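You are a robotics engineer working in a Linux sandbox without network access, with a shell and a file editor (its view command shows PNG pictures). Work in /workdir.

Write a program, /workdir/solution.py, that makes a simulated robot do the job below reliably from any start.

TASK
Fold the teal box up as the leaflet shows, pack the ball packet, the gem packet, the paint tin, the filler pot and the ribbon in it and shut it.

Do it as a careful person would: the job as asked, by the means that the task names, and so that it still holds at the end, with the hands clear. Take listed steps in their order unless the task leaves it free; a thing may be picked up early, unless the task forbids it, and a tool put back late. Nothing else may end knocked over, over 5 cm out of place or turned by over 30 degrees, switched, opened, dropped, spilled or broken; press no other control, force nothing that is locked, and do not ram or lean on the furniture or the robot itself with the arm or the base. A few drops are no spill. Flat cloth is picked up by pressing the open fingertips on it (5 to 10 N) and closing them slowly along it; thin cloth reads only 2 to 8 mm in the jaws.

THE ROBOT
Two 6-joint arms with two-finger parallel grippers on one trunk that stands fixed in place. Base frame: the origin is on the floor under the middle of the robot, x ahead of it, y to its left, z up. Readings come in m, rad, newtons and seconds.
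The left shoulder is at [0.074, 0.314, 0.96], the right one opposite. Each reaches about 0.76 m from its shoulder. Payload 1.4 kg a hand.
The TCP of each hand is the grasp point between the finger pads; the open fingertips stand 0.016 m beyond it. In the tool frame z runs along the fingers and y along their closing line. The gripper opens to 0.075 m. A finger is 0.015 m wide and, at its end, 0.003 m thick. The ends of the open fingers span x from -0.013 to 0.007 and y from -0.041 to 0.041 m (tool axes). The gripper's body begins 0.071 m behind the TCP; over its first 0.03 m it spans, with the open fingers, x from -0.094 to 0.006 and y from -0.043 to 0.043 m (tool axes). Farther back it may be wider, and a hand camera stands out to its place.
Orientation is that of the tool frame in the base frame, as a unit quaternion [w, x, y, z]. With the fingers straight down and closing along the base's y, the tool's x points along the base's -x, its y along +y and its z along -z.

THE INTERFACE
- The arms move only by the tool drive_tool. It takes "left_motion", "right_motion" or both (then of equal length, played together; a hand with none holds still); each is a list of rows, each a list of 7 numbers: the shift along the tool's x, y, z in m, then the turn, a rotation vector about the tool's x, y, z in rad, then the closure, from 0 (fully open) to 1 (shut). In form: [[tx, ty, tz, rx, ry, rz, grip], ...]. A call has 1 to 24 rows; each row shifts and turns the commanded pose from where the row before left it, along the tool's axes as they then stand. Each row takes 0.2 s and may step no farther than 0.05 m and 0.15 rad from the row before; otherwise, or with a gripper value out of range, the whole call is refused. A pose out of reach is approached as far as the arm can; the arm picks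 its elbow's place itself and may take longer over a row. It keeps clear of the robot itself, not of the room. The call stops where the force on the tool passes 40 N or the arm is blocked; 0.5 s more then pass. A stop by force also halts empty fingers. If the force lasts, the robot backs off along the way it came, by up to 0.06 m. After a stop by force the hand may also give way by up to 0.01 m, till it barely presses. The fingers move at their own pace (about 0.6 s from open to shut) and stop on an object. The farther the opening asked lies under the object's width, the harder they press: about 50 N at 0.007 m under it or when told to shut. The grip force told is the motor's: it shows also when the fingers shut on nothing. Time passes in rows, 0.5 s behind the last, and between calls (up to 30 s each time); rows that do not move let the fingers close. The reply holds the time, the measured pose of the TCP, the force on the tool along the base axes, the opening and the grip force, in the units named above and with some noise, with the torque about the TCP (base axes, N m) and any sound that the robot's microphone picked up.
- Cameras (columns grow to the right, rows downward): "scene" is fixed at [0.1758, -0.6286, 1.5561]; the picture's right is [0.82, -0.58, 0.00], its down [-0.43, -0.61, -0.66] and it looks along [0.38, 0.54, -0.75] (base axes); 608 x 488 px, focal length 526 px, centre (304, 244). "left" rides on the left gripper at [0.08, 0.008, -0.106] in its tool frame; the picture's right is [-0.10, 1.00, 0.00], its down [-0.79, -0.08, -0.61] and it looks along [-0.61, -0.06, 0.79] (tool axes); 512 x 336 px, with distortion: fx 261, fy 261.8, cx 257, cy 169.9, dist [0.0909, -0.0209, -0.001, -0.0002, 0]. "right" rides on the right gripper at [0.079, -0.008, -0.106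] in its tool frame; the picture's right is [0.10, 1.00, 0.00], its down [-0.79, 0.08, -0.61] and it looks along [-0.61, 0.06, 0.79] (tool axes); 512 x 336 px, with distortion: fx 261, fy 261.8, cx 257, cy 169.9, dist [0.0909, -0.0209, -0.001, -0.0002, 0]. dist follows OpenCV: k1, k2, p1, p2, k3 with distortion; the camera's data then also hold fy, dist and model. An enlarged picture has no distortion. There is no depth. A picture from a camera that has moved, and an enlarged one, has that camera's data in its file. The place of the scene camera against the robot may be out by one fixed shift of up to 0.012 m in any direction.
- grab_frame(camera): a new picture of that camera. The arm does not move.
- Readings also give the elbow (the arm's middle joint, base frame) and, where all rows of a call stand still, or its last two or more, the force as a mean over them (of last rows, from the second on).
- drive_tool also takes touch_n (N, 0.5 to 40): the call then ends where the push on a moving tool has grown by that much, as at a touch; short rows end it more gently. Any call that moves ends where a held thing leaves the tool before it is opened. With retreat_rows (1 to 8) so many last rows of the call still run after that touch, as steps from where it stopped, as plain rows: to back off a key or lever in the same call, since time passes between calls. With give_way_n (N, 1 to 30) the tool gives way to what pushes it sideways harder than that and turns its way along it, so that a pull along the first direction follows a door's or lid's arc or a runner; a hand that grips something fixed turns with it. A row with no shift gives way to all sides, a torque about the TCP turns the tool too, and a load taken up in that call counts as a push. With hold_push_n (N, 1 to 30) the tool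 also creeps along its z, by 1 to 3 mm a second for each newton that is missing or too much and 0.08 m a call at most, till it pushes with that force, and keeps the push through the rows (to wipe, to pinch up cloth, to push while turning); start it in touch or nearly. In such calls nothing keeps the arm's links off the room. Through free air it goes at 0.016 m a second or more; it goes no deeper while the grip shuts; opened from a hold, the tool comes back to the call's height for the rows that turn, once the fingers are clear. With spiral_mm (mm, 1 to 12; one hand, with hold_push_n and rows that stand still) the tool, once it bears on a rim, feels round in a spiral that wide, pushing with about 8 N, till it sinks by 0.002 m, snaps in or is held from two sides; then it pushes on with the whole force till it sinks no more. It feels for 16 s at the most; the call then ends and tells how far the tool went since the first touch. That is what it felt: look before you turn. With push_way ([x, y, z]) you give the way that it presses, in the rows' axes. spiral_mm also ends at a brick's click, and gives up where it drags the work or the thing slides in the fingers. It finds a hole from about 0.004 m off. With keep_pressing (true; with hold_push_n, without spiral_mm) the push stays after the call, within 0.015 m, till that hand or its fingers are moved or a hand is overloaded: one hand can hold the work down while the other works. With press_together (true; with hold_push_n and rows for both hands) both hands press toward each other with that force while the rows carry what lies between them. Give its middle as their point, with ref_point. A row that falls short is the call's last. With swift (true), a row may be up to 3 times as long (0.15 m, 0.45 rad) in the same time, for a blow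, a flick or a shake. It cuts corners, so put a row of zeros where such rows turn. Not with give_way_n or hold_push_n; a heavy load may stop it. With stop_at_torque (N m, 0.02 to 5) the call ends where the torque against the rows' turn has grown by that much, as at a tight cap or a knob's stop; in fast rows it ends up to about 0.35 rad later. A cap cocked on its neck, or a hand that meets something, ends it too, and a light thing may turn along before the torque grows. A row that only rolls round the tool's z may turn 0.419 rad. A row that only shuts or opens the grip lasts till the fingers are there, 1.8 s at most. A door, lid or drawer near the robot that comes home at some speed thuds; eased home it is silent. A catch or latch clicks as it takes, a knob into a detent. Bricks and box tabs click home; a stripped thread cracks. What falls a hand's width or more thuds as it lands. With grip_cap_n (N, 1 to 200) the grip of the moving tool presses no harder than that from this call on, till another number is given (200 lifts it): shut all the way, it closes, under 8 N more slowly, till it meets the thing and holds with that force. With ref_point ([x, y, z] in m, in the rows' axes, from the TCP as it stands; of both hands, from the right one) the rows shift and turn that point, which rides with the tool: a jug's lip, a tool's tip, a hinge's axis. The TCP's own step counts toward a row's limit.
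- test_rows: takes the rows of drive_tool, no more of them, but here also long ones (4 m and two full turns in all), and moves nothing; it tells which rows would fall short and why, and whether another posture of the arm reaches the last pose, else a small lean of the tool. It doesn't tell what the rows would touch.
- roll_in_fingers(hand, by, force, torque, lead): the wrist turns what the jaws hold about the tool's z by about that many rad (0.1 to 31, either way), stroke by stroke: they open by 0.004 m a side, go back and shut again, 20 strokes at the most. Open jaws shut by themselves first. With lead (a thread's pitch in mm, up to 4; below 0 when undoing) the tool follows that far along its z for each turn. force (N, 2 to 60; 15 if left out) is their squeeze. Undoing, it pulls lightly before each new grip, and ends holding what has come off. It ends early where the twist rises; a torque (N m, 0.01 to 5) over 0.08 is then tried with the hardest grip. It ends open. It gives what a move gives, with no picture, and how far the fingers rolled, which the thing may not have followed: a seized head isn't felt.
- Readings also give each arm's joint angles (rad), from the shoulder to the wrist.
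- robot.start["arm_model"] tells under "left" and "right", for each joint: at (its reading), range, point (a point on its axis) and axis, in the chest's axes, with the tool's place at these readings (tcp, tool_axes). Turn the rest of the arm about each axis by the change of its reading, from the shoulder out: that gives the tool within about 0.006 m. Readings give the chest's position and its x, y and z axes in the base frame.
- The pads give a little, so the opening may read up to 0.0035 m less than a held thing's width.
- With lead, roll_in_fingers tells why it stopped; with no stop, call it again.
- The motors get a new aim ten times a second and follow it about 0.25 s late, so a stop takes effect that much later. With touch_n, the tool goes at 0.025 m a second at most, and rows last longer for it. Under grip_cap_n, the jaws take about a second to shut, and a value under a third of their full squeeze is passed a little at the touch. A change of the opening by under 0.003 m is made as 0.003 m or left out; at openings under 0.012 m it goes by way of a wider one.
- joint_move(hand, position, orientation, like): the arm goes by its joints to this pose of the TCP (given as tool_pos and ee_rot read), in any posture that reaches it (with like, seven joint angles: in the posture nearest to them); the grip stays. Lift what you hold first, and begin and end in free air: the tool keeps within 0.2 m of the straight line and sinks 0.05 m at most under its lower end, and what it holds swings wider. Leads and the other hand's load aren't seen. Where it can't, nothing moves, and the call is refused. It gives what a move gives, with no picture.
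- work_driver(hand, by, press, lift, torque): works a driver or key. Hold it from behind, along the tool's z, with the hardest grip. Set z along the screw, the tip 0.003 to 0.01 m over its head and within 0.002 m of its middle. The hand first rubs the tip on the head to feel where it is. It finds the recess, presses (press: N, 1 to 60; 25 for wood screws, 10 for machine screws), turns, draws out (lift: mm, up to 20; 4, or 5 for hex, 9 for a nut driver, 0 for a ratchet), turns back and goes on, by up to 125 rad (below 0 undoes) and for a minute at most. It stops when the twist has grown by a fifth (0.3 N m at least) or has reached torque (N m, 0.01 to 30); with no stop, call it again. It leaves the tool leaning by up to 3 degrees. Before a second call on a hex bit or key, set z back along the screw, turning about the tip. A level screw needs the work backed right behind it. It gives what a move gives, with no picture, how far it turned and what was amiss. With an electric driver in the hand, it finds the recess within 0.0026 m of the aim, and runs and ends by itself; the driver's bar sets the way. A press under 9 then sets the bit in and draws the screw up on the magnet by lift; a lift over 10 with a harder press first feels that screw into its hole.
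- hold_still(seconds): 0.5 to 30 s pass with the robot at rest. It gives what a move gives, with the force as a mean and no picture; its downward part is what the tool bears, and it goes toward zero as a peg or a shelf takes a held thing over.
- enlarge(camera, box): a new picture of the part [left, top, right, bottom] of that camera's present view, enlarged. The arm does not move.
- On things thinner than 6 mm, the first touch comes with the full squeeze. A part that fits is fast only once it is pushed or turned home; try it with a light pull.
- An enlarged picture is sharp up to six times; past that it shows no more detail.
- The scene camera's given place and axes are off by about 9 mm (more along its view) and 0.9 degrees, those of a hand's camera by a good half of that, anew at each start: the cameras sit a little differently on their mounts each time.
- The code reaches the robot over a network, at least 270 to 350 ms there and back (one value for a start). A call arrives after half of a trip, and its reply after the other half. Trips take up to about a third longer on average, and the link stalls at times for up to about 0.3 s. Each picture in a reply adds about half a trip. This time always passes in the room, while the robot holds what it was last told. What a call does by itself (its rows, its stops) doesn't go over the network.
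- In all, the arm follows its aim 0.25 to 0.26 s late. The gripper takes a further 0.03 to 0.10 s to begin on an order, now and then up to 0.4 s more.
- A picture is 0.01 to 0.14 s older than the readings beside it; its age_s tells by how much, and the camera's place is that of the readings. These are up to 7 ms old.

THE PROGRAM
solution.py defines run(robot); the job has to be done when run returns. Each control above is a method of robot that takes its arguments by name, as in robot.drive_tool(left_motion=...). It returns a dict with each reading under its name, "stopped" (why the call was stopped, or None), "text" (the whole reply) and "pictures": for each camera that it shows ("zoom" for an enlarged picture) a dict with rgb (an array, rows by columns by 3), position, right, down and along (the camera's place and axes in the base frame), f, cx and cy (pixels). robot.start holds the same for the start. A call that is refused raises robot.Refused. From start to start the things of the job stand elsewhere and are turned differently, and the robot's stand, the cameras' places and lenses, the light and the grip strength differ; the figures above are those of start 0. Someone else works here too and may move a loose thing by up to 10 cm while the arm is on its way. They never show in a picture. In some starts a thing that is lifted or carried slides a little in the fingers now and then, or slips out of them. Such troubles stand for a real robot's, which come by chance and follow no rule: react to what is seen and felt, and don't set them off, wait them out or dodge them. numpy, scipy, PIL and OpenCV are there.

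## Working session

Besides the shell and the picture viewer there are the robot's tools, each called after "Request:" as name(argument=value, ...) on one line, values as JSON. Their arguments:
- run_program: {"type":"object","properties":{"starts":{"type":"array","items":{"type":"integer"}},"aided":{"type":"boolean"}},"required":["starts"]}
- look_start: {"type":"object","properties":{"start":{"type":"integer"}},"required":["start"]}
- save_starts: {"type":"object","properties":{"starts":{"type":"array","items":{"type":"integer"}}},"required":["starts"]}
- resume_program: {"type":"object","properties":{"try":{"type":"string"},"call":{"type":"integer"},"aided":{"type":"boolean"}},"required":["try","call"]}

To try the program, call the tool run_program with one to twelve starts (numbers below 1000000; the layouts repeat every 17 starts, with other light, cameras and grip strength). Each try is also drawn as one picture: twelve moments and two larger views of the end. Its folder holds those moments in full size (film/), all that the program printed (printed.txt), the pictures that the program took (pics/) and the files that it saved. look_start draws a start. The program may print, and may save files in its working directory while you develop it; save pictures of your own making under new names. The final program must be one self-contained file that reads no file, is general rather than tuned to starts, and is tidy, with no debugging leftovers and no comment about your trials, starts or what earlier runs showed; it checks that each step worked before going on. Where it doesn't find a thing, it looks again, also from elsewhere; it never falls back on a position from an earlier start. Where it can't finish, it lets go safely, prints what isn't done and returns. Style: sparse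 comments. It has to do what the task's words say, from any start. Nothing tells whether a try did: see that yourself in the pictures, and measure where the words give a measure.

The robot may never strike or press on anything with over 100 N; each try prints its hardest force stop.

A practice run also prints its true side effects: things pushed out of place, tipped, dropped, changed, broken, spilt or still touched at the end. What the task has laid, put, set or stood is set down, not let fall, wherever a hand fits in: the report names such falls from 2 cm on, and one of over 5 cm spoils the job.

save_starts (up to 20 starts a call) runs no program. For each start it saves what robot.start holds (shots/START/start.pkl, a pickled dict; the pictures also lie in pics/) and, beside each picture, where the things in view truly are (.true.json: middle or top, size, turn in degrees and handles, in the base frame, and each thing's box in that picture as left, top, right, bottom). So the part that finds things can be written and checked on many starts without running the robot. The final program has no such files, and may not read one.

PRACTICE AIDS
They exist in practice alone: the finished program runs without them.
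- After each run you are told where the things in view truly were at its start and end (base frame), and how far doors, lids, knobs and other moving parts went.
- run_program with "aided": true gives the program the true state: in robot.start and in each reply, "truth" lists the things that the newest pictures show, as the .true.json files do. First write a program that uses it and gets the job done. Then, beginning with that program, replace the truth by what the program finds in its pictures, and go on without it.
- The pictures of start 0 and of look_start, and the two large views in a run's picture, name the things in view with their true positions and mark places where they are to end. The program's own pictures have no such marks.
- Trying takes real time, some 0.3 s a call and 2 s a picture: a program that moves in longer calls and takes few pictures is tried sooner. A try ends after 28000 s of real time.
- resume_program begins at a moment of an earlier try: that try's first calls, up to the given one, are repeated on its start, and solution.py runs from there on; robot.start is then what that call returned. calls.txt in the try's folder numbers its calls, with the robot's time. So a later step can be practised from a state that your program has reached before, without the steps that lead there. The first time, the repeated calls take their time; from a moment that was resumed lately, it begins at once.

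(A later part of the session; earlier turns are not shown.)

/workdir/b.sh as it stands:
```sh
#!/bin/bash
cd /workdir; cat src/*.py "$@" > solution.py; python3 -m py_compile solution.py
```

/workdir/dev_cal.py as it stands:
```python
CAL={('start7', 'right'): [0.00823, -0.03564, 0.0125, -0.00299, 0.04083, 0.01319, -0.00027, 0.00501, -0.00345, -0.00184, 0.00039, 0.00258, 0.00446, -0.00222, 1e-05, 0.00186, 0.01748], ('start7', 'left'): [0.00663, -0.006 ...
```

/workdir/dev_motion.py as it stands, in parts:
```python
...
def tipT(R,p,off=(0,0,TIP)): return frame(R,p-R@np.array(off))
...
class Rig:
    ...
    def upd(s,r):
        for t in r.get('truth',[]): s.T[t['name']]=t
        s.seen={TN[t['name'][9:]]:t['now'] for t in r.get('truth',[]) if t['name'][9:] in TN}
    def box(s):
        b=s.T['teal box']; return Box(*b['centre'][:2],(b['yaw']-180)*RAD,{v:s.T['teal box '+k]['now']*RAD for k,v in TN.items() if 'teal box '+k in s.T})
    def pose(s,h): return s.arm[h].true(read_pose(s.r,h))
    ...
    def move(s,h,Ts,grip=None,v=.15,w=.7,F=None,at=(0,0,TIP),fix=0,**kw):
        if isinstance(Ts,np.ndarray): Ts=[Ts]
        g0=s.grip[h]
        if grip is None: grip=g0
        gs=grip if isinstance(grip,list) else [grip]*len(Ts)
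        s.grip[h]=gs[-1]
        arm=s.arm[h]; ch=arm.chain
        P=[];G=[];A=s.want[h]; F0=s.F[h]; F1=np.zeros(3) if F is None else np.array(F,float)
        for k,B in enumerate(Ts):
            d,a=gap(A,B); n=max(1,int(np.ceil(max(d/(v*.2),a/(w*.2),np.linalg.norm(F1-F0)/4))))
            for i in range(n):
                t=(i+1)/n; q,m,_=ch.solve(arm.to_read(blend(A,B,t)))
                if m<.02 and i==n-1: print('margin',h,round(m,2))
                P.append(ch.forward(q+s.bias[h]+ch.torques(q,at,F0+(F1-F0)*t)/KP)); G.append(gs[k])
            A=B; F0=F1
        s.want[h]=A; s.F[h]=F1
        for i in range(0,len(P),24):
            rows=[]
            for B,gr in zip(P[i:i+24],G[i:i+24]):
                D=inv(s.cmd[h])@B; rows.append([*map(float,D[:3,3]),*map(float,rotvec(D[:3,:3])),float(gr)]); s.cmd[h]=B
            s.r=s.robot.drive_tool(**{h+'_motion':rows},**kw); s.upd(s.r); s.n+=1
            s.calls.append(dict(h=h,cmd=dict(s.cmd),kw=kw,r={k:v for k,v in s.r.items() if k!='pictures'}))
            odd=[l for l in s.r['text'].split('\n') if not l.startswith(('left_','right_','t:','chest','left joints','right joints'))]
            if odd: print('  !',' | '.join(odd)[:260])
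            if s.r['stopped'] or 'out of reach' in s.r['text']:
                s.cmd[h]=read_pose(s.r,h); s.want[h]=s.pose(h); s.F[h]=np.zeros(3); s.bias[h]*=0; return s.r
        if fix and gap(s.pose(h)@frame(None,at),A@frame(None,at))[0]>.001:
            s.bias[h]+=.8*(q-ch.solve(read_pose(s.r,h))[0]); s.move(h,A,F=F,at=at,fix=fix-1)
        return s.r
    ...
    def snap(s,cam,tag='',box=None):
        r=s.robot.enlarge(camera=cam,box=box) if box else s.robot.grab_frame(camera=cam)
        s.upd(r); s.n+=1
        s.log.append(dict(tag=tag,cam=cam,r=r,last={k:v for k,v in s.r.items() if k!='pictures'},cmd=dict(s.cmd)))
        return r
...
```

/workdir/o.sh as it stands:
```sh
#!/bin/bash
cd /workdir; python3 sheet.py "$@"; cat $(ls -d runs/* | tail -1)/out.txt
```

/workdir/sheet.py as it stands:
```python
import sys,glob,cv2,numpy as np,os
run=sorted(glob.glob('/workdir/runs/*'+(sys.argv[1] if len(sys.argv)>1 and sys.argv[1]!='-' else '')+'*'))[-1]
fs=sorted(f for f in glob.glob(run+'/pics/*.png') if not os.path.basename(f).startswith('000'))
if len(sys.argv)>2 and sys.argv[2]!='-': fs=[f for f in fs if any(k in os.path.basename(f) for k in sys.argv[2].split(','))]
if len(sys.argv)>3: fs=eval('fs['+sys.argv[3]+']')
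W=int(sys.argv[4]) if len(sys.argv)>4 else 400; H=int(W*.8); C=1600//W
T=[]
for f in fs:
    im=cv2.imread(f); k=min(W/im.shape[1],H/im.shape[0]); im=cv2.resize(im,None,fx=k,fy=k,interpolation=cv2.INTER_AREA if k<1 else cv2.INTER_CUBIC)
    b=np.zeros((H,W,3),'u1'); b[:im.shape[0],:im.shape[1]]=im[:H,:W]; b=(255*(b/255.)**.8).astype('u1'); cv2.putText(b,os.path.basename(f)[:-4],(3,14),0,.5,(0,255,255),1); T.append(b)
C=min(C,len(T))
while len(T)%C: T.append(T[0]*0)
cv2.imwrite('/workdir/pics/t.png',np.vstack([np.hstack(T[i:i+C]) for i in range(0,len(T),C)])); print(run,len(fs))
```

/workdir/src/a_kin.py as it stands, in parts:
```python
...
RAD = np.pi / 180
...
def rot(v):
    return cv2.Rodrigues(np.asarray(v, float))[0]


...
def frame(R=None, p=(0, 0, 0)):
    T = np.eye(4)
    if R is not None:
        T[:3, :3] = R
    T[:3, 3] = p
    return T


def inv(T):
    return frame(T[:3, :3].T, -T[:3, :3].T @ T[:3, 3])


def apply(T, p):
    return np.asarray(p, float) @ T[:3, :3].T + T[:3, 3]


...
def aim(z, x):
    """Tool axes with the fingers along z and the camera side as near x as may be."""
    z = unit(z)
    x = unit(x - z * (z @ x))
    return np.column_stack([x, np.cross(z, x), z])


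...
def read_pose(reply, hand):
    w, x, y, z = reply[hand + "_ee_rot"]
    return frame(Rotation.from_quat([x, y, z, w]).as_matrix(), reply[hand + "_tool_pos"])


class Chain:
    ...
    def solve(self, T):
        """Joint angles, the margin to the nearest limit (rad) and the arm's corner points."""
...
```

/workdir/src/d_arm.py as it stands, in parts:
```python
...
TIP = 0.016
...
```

View /workdir/pics/t.png

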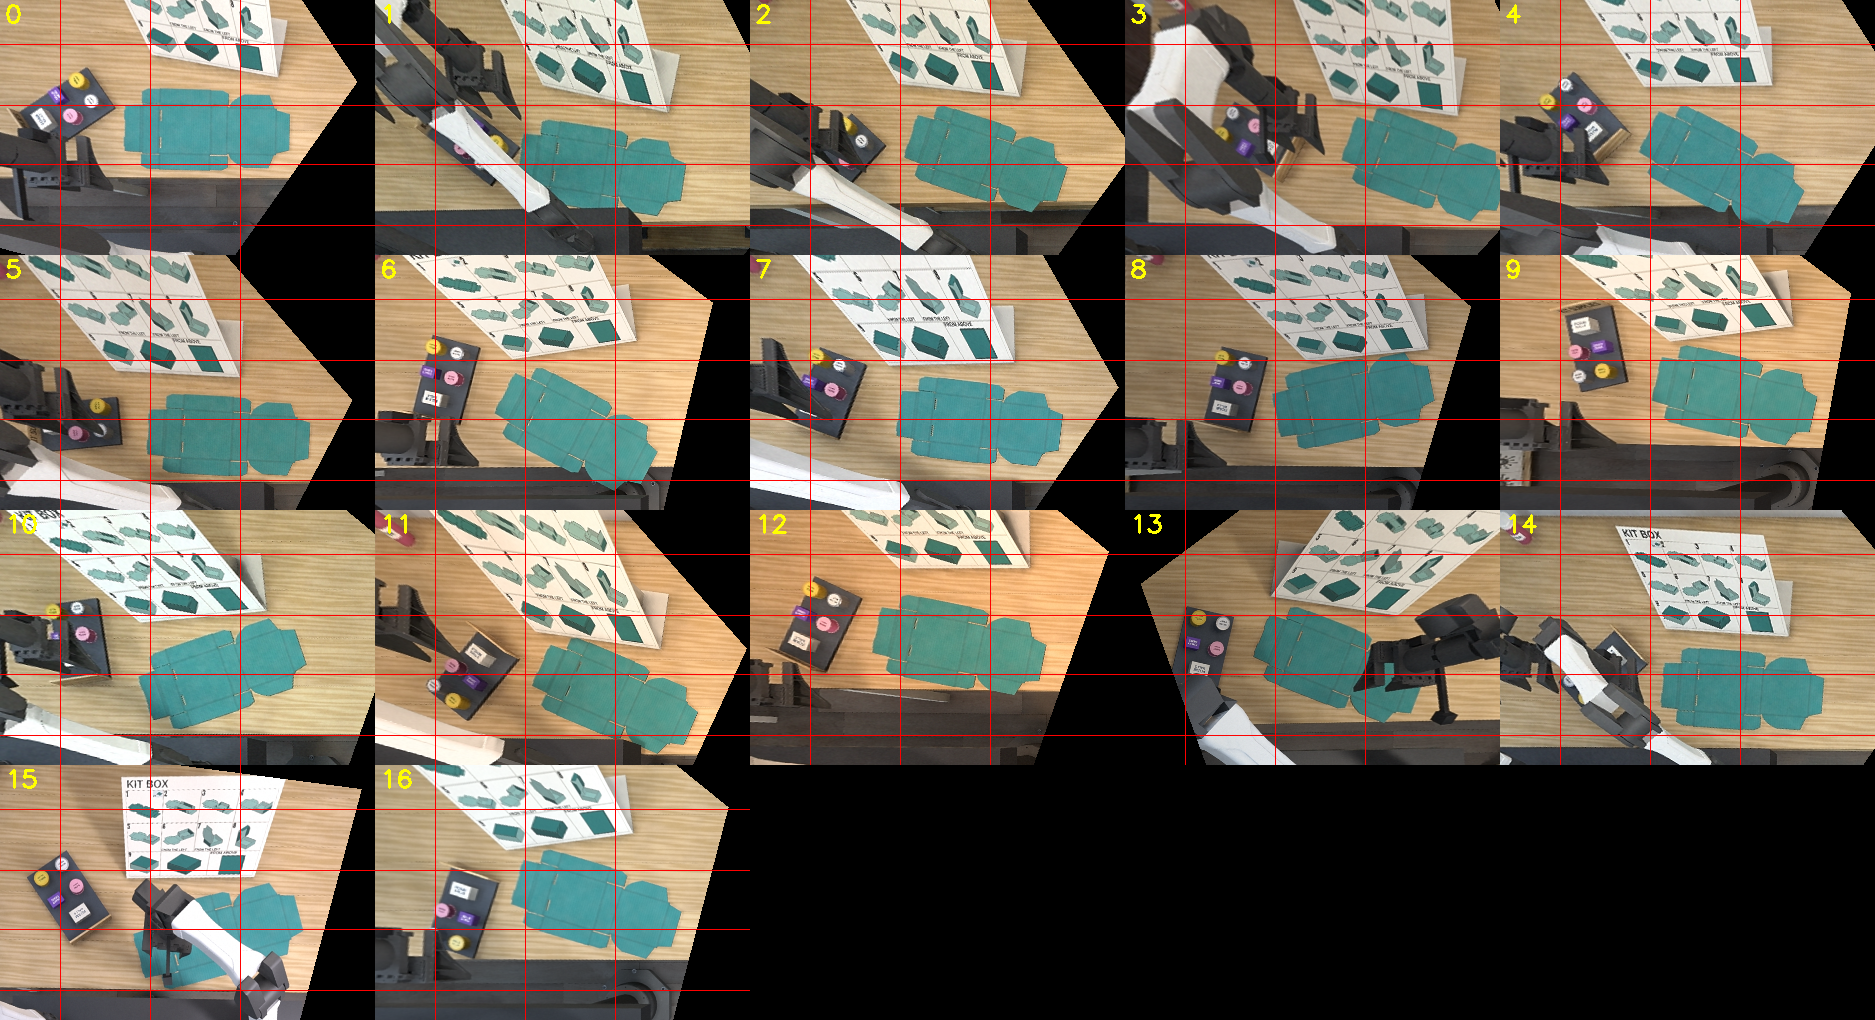

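```bash
cd /workdir; grep -n . runs/019*/calls.txt | sed -n 90,116p | cut -d: -f2| tr '\n' ';'
python3 - <<'E'
s=open('dev_motion.py').read()
s=s.replace("l.startswith(('left_',","l.startswith(('stops so far','left_',")
open('dev_motion.py','w').write(s)
E
cat > exp.py <<'E'
@quiet
def run(robot):
    g=Rig(robot); h='right'
    g.snap('scene')
    B=g.box().pose; Rb=B[:3,:3]; P=lambda *p: apply(B,np.array(p)/1e3)
    def hand(rho,x,z,w,y=-10): return tipT(Rb@rot(Y*rho*RAD)@aim(-Z,-Y),P(x,y,z),(0,w/2e3,TIP))
    def held(a,r): return hand(a-90,-81.5-r*np.cos(a*RAD),r*np.sin(a*RAD),0)
    def say(t):
        g.say(t,h,B)
    g.grip[h]=1
    a=115
    for wait in(1,2,4,8):
        B=g.box().pose; Rb=B[:3,:3]
        g.move(h,[held(b,25) for b in [*range(70,a,10),a]],w=.5,F=[0,0,-2]); say('fold %d'%a)
        for i in range(wait): g.r=robot.hold_still(seconds=30); g.upd(g.r)
        say('waited')
        g.move(h,[held(b,25) for b in np.linspace(a,88,4)],w=.5)
        g.move(h,g.want[h],grip=.2); say('  open')
        g.r=robot.hold_still(seconds=15); g.upd(g.r); say('  15 s')
        B=g.box().pose; Rb=B[:3,:3]
        g.move(h,held(g.seen['near'],25),grip=.2,fix=1); g.move(h,g.want[h],grip=1)
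E
./b.sh dev_cal.py dev_start.py dev_motion.py exp.py
```

```text
90 164.2 s drive_tool;91 164.5 s grab_frame;92 167.0 s drive_tool;93 169.3 s drive_tool;94 172.1 s drive_tool;95 173.6 s drive_tool;96 174.6 s drive_tool;97 175.8 s drive_tool;98 177.2 s drive_tool;99 179.7 s drive_tool;100 210.5 s hold_still;101 213.4 s drive_tool;102 214.8 s drive_tool;103 215.8 s drive_tool;104 216.9 s drive_tool;105 218.4 s drive_tool;106 223.5 s drive_tool;107 227.5 s drive_tool;108 229.0 s drive_tool;109 230.2 s drive_tool;110 231.3 s drive_tool;111 232.8 s drive_tool;112 234.2 s drive_tool;113 235.5 s drive_tool;114 236.7 s drive_tool;115 240.0 s drive_tool;116 241.1 s drive_tool;
```

Request:
resume_program(try="019_start7", call=111, aided=true)

```text
start 7: the program ran to its end; ended at 803 s after 44 calls; force stops 1, the hardest at 48 N; side effects: kit box right side is still touched; picture: runs/020_start7/film.png
truly, at the start (base frame, m): teal box middle [0.4, -0.177, 0.741], turned 173.0 degrees; ball packet middle [0.422, 0.274, 0.758], turned 70.0 degrees; teal box inside top [0.4, -0.179, 0.743], turned 173.0 degrees; gem packet middle [0.511, 0.283, 0.757], turned 70.0 degrees; paint tin middle [0.561, 0.179, 0.758], turned 70.0 degrees; filler pot middle [0.589, 0.254, 0.758], turned 70.0 degrees; ribbon middle [0.483, 0.208, 0.757], turned 70.0 degrees; teal box right front ear middle [0.306, -0.053, 0.741], turned to -0.0 degrees (shut 90.0, open 0.0); teal box right side middle [0.292, -0.165, 0.741], turned to -0.0 degrees (shut 90.0, open 0.0); teal box front wall middle [0.413, -0.065, 0.741], turned to -0.0 degrees (shut 90.0, open 0.0); teal box wall top middle [0.417, -0.035, 0.741], turned to -0.0 degrees (shut 90.0, open 0.0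); teal box inner wall middle [0.42, -0.006, 0.741], turned to -0.0 degrees (shut 90.0, open 0.0); supplies board middle [0.486, 0.25, 0.758], turned 70.0 degrees; teal box right back ear middle [0.279, -0.276, 0.741], turned to 0.0 degrees (shut 90.0, open 0.0); teal box back wall middle [0.386, -0.29, 0.741], turned to -0.0 degrees (shut 90.0, open 0.0); teal box left front ear middle [0.52, -0.078, 0.741], turned to -0.0 degrees (shut 90.0, open 0.0)
truly, at the end (base frame, m): teal box middle [0.486, -0.199, 0.742], turned 175.0 degrees; ball packet middle [0.422, 0.274, 0.758], turned 70.0 degrees; teal box inside top [0.486, -0.2, 0.743], turned 175.0 degrees; gem packet middle [0.511, 0.283, 0.757], turned 70.0 degrees; paint tin middle [0.561, 0.179, 0.758], turned 70.0 degrees; filler pot middle [0.589, 0.254, 0.758], turned 70.0 degrees; ribbon middle [0.483, 0.208, 0.757], turned 70.0 degrees; teal box right side middle [0.394, -0.19, 0.766], turned to 66.0 degrees (shut 90.0, open 0.0); teal box right back ear middle [0.384, -0.302, 0.766], turned to -0.0 degrees (shut 90.0, open 0.0); teal box right front ear middle [0.404, -0.078, 0.766], turned to -0.0 degrees (shut 90.0, open 0.0); teal box back wall middle [0.475, -0.312, 0.742], turned to -0.0 degrees (shut 90.0, open 0.0); teal box front wall middle [0.496, -0.086, 0.742], turned to 0.3 degrees (shut 90.0, open 0.0); teal box wall top middle [0.499, -0.056, 0.742], turned to -0.0 degrees (shut 90.0, open 0.0); teal box left side middle [0.593, -0.209, 0.742], turned to 0.3 degrees (shut 90.0, open 0.0); teal box inner wall middle [0.501, -0.027, 0.742], turned to -0.0 degrees (shut 90.0, open 0.0); teal box right lid wing middle [0.368, -0.414, 0.742], turned to 0.1 degrees (shut 90.0, open 0.0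)
truly, parts that move: teal box right front ear turns from 90 (shut) to 0 (open) degrees: -0 at the start, -0 to -0 on the way, -0 at the end; teal box right side turns from 90 (shut) to 0 (open) degrees: -0 at the start, -0 to 118.6 on the way, 66 at the end; teal box front wall turns from 90 (shut) to 0 (open) degrees: -0 at the start, -0 to 0.6 on the way, 0.3 at the end; teal box wall top turns from 90 (shut) to 0 (open) degrees: -0 at the start, -0.1 to -0 on the way, -0 at the end; teal box inner wall turns from 90 (shut) to 0 (open) degrees: -0 at the start, -0.1 to -0 on the way, -0 at the end; teal box right back ear turns from 90 (shut) to 0 (open) degrees: 0 at the start, 0 to 0 on the way, -0 at the end; teal box back wall turns from 90 (shut) to 0 (open) degrees: -0 at the start, -0.8 to 0.4 on the way, -0 at the end; teal box left front ear turns from 90 (shut) to 0 (open) degrees: -0 at the start, -0 to -0 on the way, -0 at the end
```

```bash
cd /workdir; ./o.sh
```

```text
/workdir/runs/020_start7 1
fold 115 #2 tip [-69.5  -8.7  21. ] F [-5.6, -1.5, 0.6] box [0.482, -0.197, 0.742] 175.0 0 {'near': 113}
waited #2 tip [-69.2  -8.7  21.1] F [-2.8, -0.3, 0.7] {'near': 113}
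  open #4 tip [-82.7  -9.7  25.9] F [-0.4, -0.1, -0.6] box [0.482, -0.198, 0.742] 175.0 0 {'near': 65}
  15 s #4 tip [-82.5  -9.7  26.1] F [-0.5, -0.7, 0.6] {'near': 65}
fold 115 #8 tip [-69.6  -8.2  22.6] F [-7.1, -0.8, 1.3] box [0.483, -0.196, 0.742] 175.0 0 {'near': 114}
waited #8 tip [-69.1  -7.8  22.3] F [-1.3, -0.2, 0.8] box [0.484, -0.196, 0.742] 175.0 0 {'near': 114}
  open #10 tip [-83.2  -9.4  25.8] F [-0.6, -0.2, -1.3] box [0.483, -0.198, 0.742] 175.0 0 {'near': 65}
  15 s #10 tip [-83.   -9.2  26.1] F [0.4, 0.0, -0.1] {'near': 65}
fold 115 #14 tip [-71.6  -9.   22.5] F [-8.0, -2.2, 2.4] box [0.484, -0.196, 0.742] 175.0 0 {'near': 114}
waited #14 tip [-71.   -8.4  22.3] F [-1.8, 0.9, 1.9] box [0.484, -0.196, 0.741] 175.0 0 {'near': 114}
  open #16 tip [-84.5  -9.8  23.7] F [1.1, -0.7, 0.5] box [0.485, -0.198, 0.742] 175.0 0 {'near': 65}
  15 s #16 tip [-84.6  -9.8  23.7] F [-0.2, 0.5, 1.5] {'near': 65}
fold 115 #20 tip [-70.1  -8.7  21.5] F [2.9, 0.7, 0.4] box [0.485, -0.196, 0.742] 175.0 0 {'near': 114}
waited #20 tip [-69.8  -8.8  21.3] F [-1.5, 0.1, 0.8] box [0.486, -0.196, 0.741] 175.0 0 {'near': 114}
  open #22 tip [-83.4 -11.2  23.8] F [-1.3, -0.5, 0.4] box [0.485, -0.199, 0.742] 175.0 0 {'near': 65}
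  15 s #22 tip [-83.  -10.9  24. ] F [-0.9, -0.2, -0.4] {'near': 65}
```

```bash
cd /workdir
cat > exp.py <<'E'
@quiet
def run(robot):
    g=Rig(robot)
    p=np.array([.36,-.12,.93])
    g.move('right',frame(aim(-Z,-X),p),grip=0,v=.25)
    c=p+[.03,0,.08]
    A=g.arm['left']; C=frame(aim([0.05,-1,-.12],-X),c+[-.02,.36,.04]); T=C@inv(A.mount); print(A.chain.solve(T)[:2])
    g.move('left',T,grip=0,v=.25)
    out=[]
    for a,gr in((0,0),(90,0),(90,1),(-90,1),(0,1)):
        g.move('right',frame(rot(Z*a*RAD)@aim(-Z,-X),p),grip=gr); g.move('right',g.want['right'],fix=1)
        r=g.snap('left',box=[130,0,390,250]); out.append((r['pictures']['zoom'],g.r['right_gripper_width'],g.pose('right'),g.pose('left'),read_pose(g.r,'left')))
    pickle.dump(out,open('side.pkl','wb'))
E
./b.sh dev_cal.py dev_start.py dev_motion.py exp.py
```

```text
(no output)
```

Request:
run_program(starts=[7], aided=true)

```text
start 7: the program ran to its end; ended at 28 s after 20 calls; force stops 0; side effects: none; picture: runs/021_start7/film.png
truly, at the start (base frame, m): teal box middle [0.4, -0.177, 0.741], turned 173.0 degrees; ball packet middle [0.422, 0.274, 0.758], turned 70.0 degrees; teal box inside top [0.4, -0.179, 0.743], turned 173.0 degrees; gem packet middle [0.511, 0.283, 0.757], turned 70.0 degrees; paint tin middle [0.561, 0.179, 0.758], turned 70.0 degrees; filler pot middle [0.589, 0.254, 0.758], turned 70.0 degrees; ribbon middle [0.483, 0.208, 0.757], turned 70.0 degrees; teal box right front ear middle [0.306, -0.053, 0.741], turned to -0.0 degrees (shut 90.0, open 0.0); teal box right side middle [0.292, -0.165, 0.741], turned to -0.0 degrees (shut 90.0, open 0.0); teal box front wall middle [0.413, -0.065, 0.741], turned to -0.0 degrees (shut 90.0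, open 0.0); teal box wall top middle [0.417, -0.035, 0.741], turned to -0.0 degrees (shut 90.0, open 0.0); teal box inner wall middle [0.42, -0.006, 0.741], turned to -0.0 degrees (shut 90.0, open 0.0); supplies board middle [0.486, 0.25, 0.758], turned 70.0 degrees; teal box right back ear middle [0.279, -0.276, 0.741], turned to 0.0 degrees (shut 90.0, open 0.0); teal box back wall middle [0.386, -0.29, 0.741], turned to -0.0 degrees (shut 90.0, open 0.0); teal box left front ear middle [0.52, -0.078, 0.741], turned to -0.0 degrees (shut 90.0, open 0.0)
truly, at the end (base frame, m): teal box middle [0.4, -0.177, 0.741], turned 173.0 degrees; ball packet middle [0.422, 0.274, 0.758], turned 70.0 degrees; teal box inside top [0.4, -0.179, 0.743], turned 173.0 degrees; gem packet middle [0.511, 0.283, 0.757], turned 70.0 degrees; paint tin middle [0.561, 0.179, 0.758], turned 70.0 degrees; filler pot middle [0.589, 0.254, 0.758], turned 70.0 degrees; ribbon middle [0.483, 0.208, 0.757], turned 70.0 degrees; teal box front wall middle [0.413, -0.065, 0.741], turned to -0.0 degrees (shut 90.0, open 0.0); teal box right side middle [0.292, -0.165, 0.741], turned to -0.0 degrees (shut 90.0, open 0.0); teal box right front ear middle [0.306, -0.053, 0.741], turned to -0.0 degrees (shut 90.0, open 0.0); teal box wall top middle [0.417, -0.035, 0.741], turned to -0.0 degrees (shut 90.0, open 0.0); teal box inner wall middle [0.42, -0.006, 0.741], turned to -0.0 degrees (shut 90.0, open 0.0); teal box left side middle [0.507, -0.19, 0.741], turned to -0.0 degrees (shut 90.0, open 0.0); teal box left front ear middle [0.52, -0.078, 0.741], turned to -0.0 degrees (shut 90.0, open 0.0); teal box back wall middle [0.386, -0.29, 0.741], turned to -0.0 degrees (shut 90.0, open 0.0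); teal box right back ear middle [0.279, -0.276, 0.741], turned to 0.0 degrees (shut 90.0, open 0.0)
truly, parts that move: teal box right front ear turns from 90 (shut) to 0 (open) degrees: -0 at the start, -0 to -0 on the way, -0 at the end; teal box right side turns from 90 (shut) to 0 (open) degrees: -0 at the start, -0 to -0 on the way, -0 at the end; teal box front wall turns from 90 (shut) to 0 (open) degrees: -0 at the start, -0 to -0 on the way, -0 at the end; teal box wall top turns from 90 (shut) to 0 (open) degrees: -0 at the start, -0 to -0 on the way, -0 at the end; teal box inner wall turns from 90 (shut) to 0 (open) degrees: -0 at the start, -0 to -0 on the way, -0 at the end; teal box right back ear turns from 90 (shut) to 0 (open) degrees: 0 at the start, 0 to 0 on the way, 0 at the end; teal box back wall turns from 90 (shut) to 0 (open) degrees: -0 at the start, -0 to -0 on the way, -0 at the end; teal box left front ear turns from 90 (shut) to 0 (open) degrees: -0 at the start, -0 to -0 on the way, -0 at the end
```

```bash
cd /workdir; ./o.sh - - : 530
```

```text
/workdir/runs/021_start7 5
(array([ 0.2,  1. ,  2.2, -2.8,  0.6, -2. ]), np.float64(-1.2691753172849907))
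margin left -1.31
  ! left hand out of reach, approached as far as the arm can: row 3 (row 3: joint 4 at its end (1 is at the shoulder); short by 0.008 m and 0.122 rad)
```

View /workdir/pics/t.png

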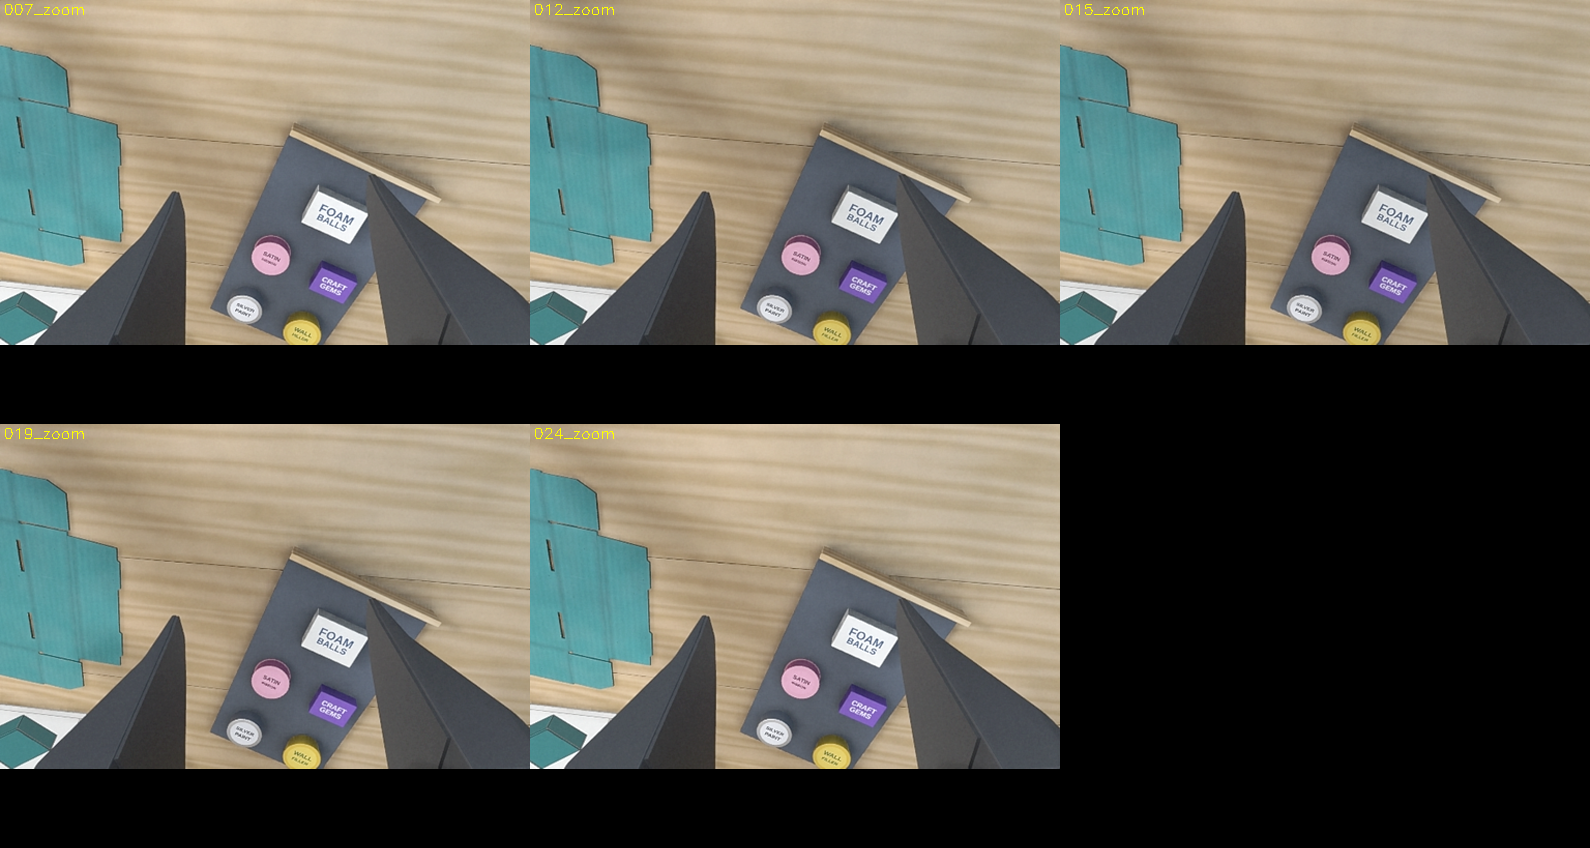

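```bash
cd /workdir && ls -la && ls src runs && cat b.sh o.sh
```

```text
total 132
drwxr-xr-x  8 agent agent  4096 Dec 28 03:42 .
drwxr-xr-x 22 root  root   4096 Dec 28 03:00 ..
drwxr-xr-x  2 agent agent  4096 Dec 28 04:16 __pycache__
-rwxr-xr-x  1 agent agent    92 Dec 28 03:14 b.sh
-rw-r--r--  1 agent agent  1895 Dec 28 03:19 cal0.py
-rw-r--r--  1 agent agent  1515 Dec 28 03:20 cal1.py
-rw-r--r--  1 agent agent  1690 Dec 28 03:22 cal2.py
-rw-r--r--  1 agent agent   728 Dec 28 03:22 dev_cal.py
-rw-r--r--  1 agent agent  4640 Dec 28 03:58 dev_motion.py
-rw-r--r--  1 agent agent  3270 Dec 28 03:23 dev_start.py
-rw-r--r--  1 agent agent   667 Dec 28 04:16 exp.py
-rw-r--r--  1 agent agent  2334 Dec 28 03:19 fit0.py
-rw-r--r--  1 agent agent   422 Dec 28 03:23 mkstart.py
-rwxr-xr-x  1 agent agent    86 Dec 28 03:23 o.sh
-rw-r--r--  1 agent agent   772 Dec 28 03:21 ortho.py
-rw-r--r--  1 agent agent  2870 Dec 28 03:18 outline.py
drwxr-xr-x  2 agent agent  4096 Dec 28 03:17 pics
-rw-r--r--  1 agent agent   967 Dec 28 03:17 rect2.py
-rw-r--r--  1 agent agent   752 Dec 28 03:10 rectleaf.py
drwxr-xr-x 23 agent agent  4096 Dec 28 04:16 runs
-rw-r--r--  1 agent agent  1003 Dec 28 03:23 sheet.py
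drwxr-xr-x 19 agent agent  4096 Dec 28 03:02 shots
-rw-r--r--  1 agent agent 22040 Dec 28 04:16 solution.py
drwxr-xr-x  2 agent agent  4096 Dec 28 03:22 src
drwxr-xr-x  3 agent agent  4096 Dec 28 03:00 start0
-rw-r--r--  1 agent agent   877 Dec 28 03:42 stiff.py
runs:
002_start0
003_start0
004_start5
004_start7
005_start9
006_start7
007_start7
008_start7
009_start7
010_start7
011_start7
012_start7
013_start7
014_start7
015_start7
016_start7
017_start7
018_start7
019_start7
020_start7
021_start7

src:
a_kin.py
b_box.py
c_see.py
d_arm.py
#!/bin/bash
cd /workdir; cat src/*.py "$@" > solution.py; python3 -m py_compile solution.py
#!/bin/bash
cd /workdir; python3 sheet.py "$@"; cat $(ls -d runs/* | tail -1)/out.txt
```

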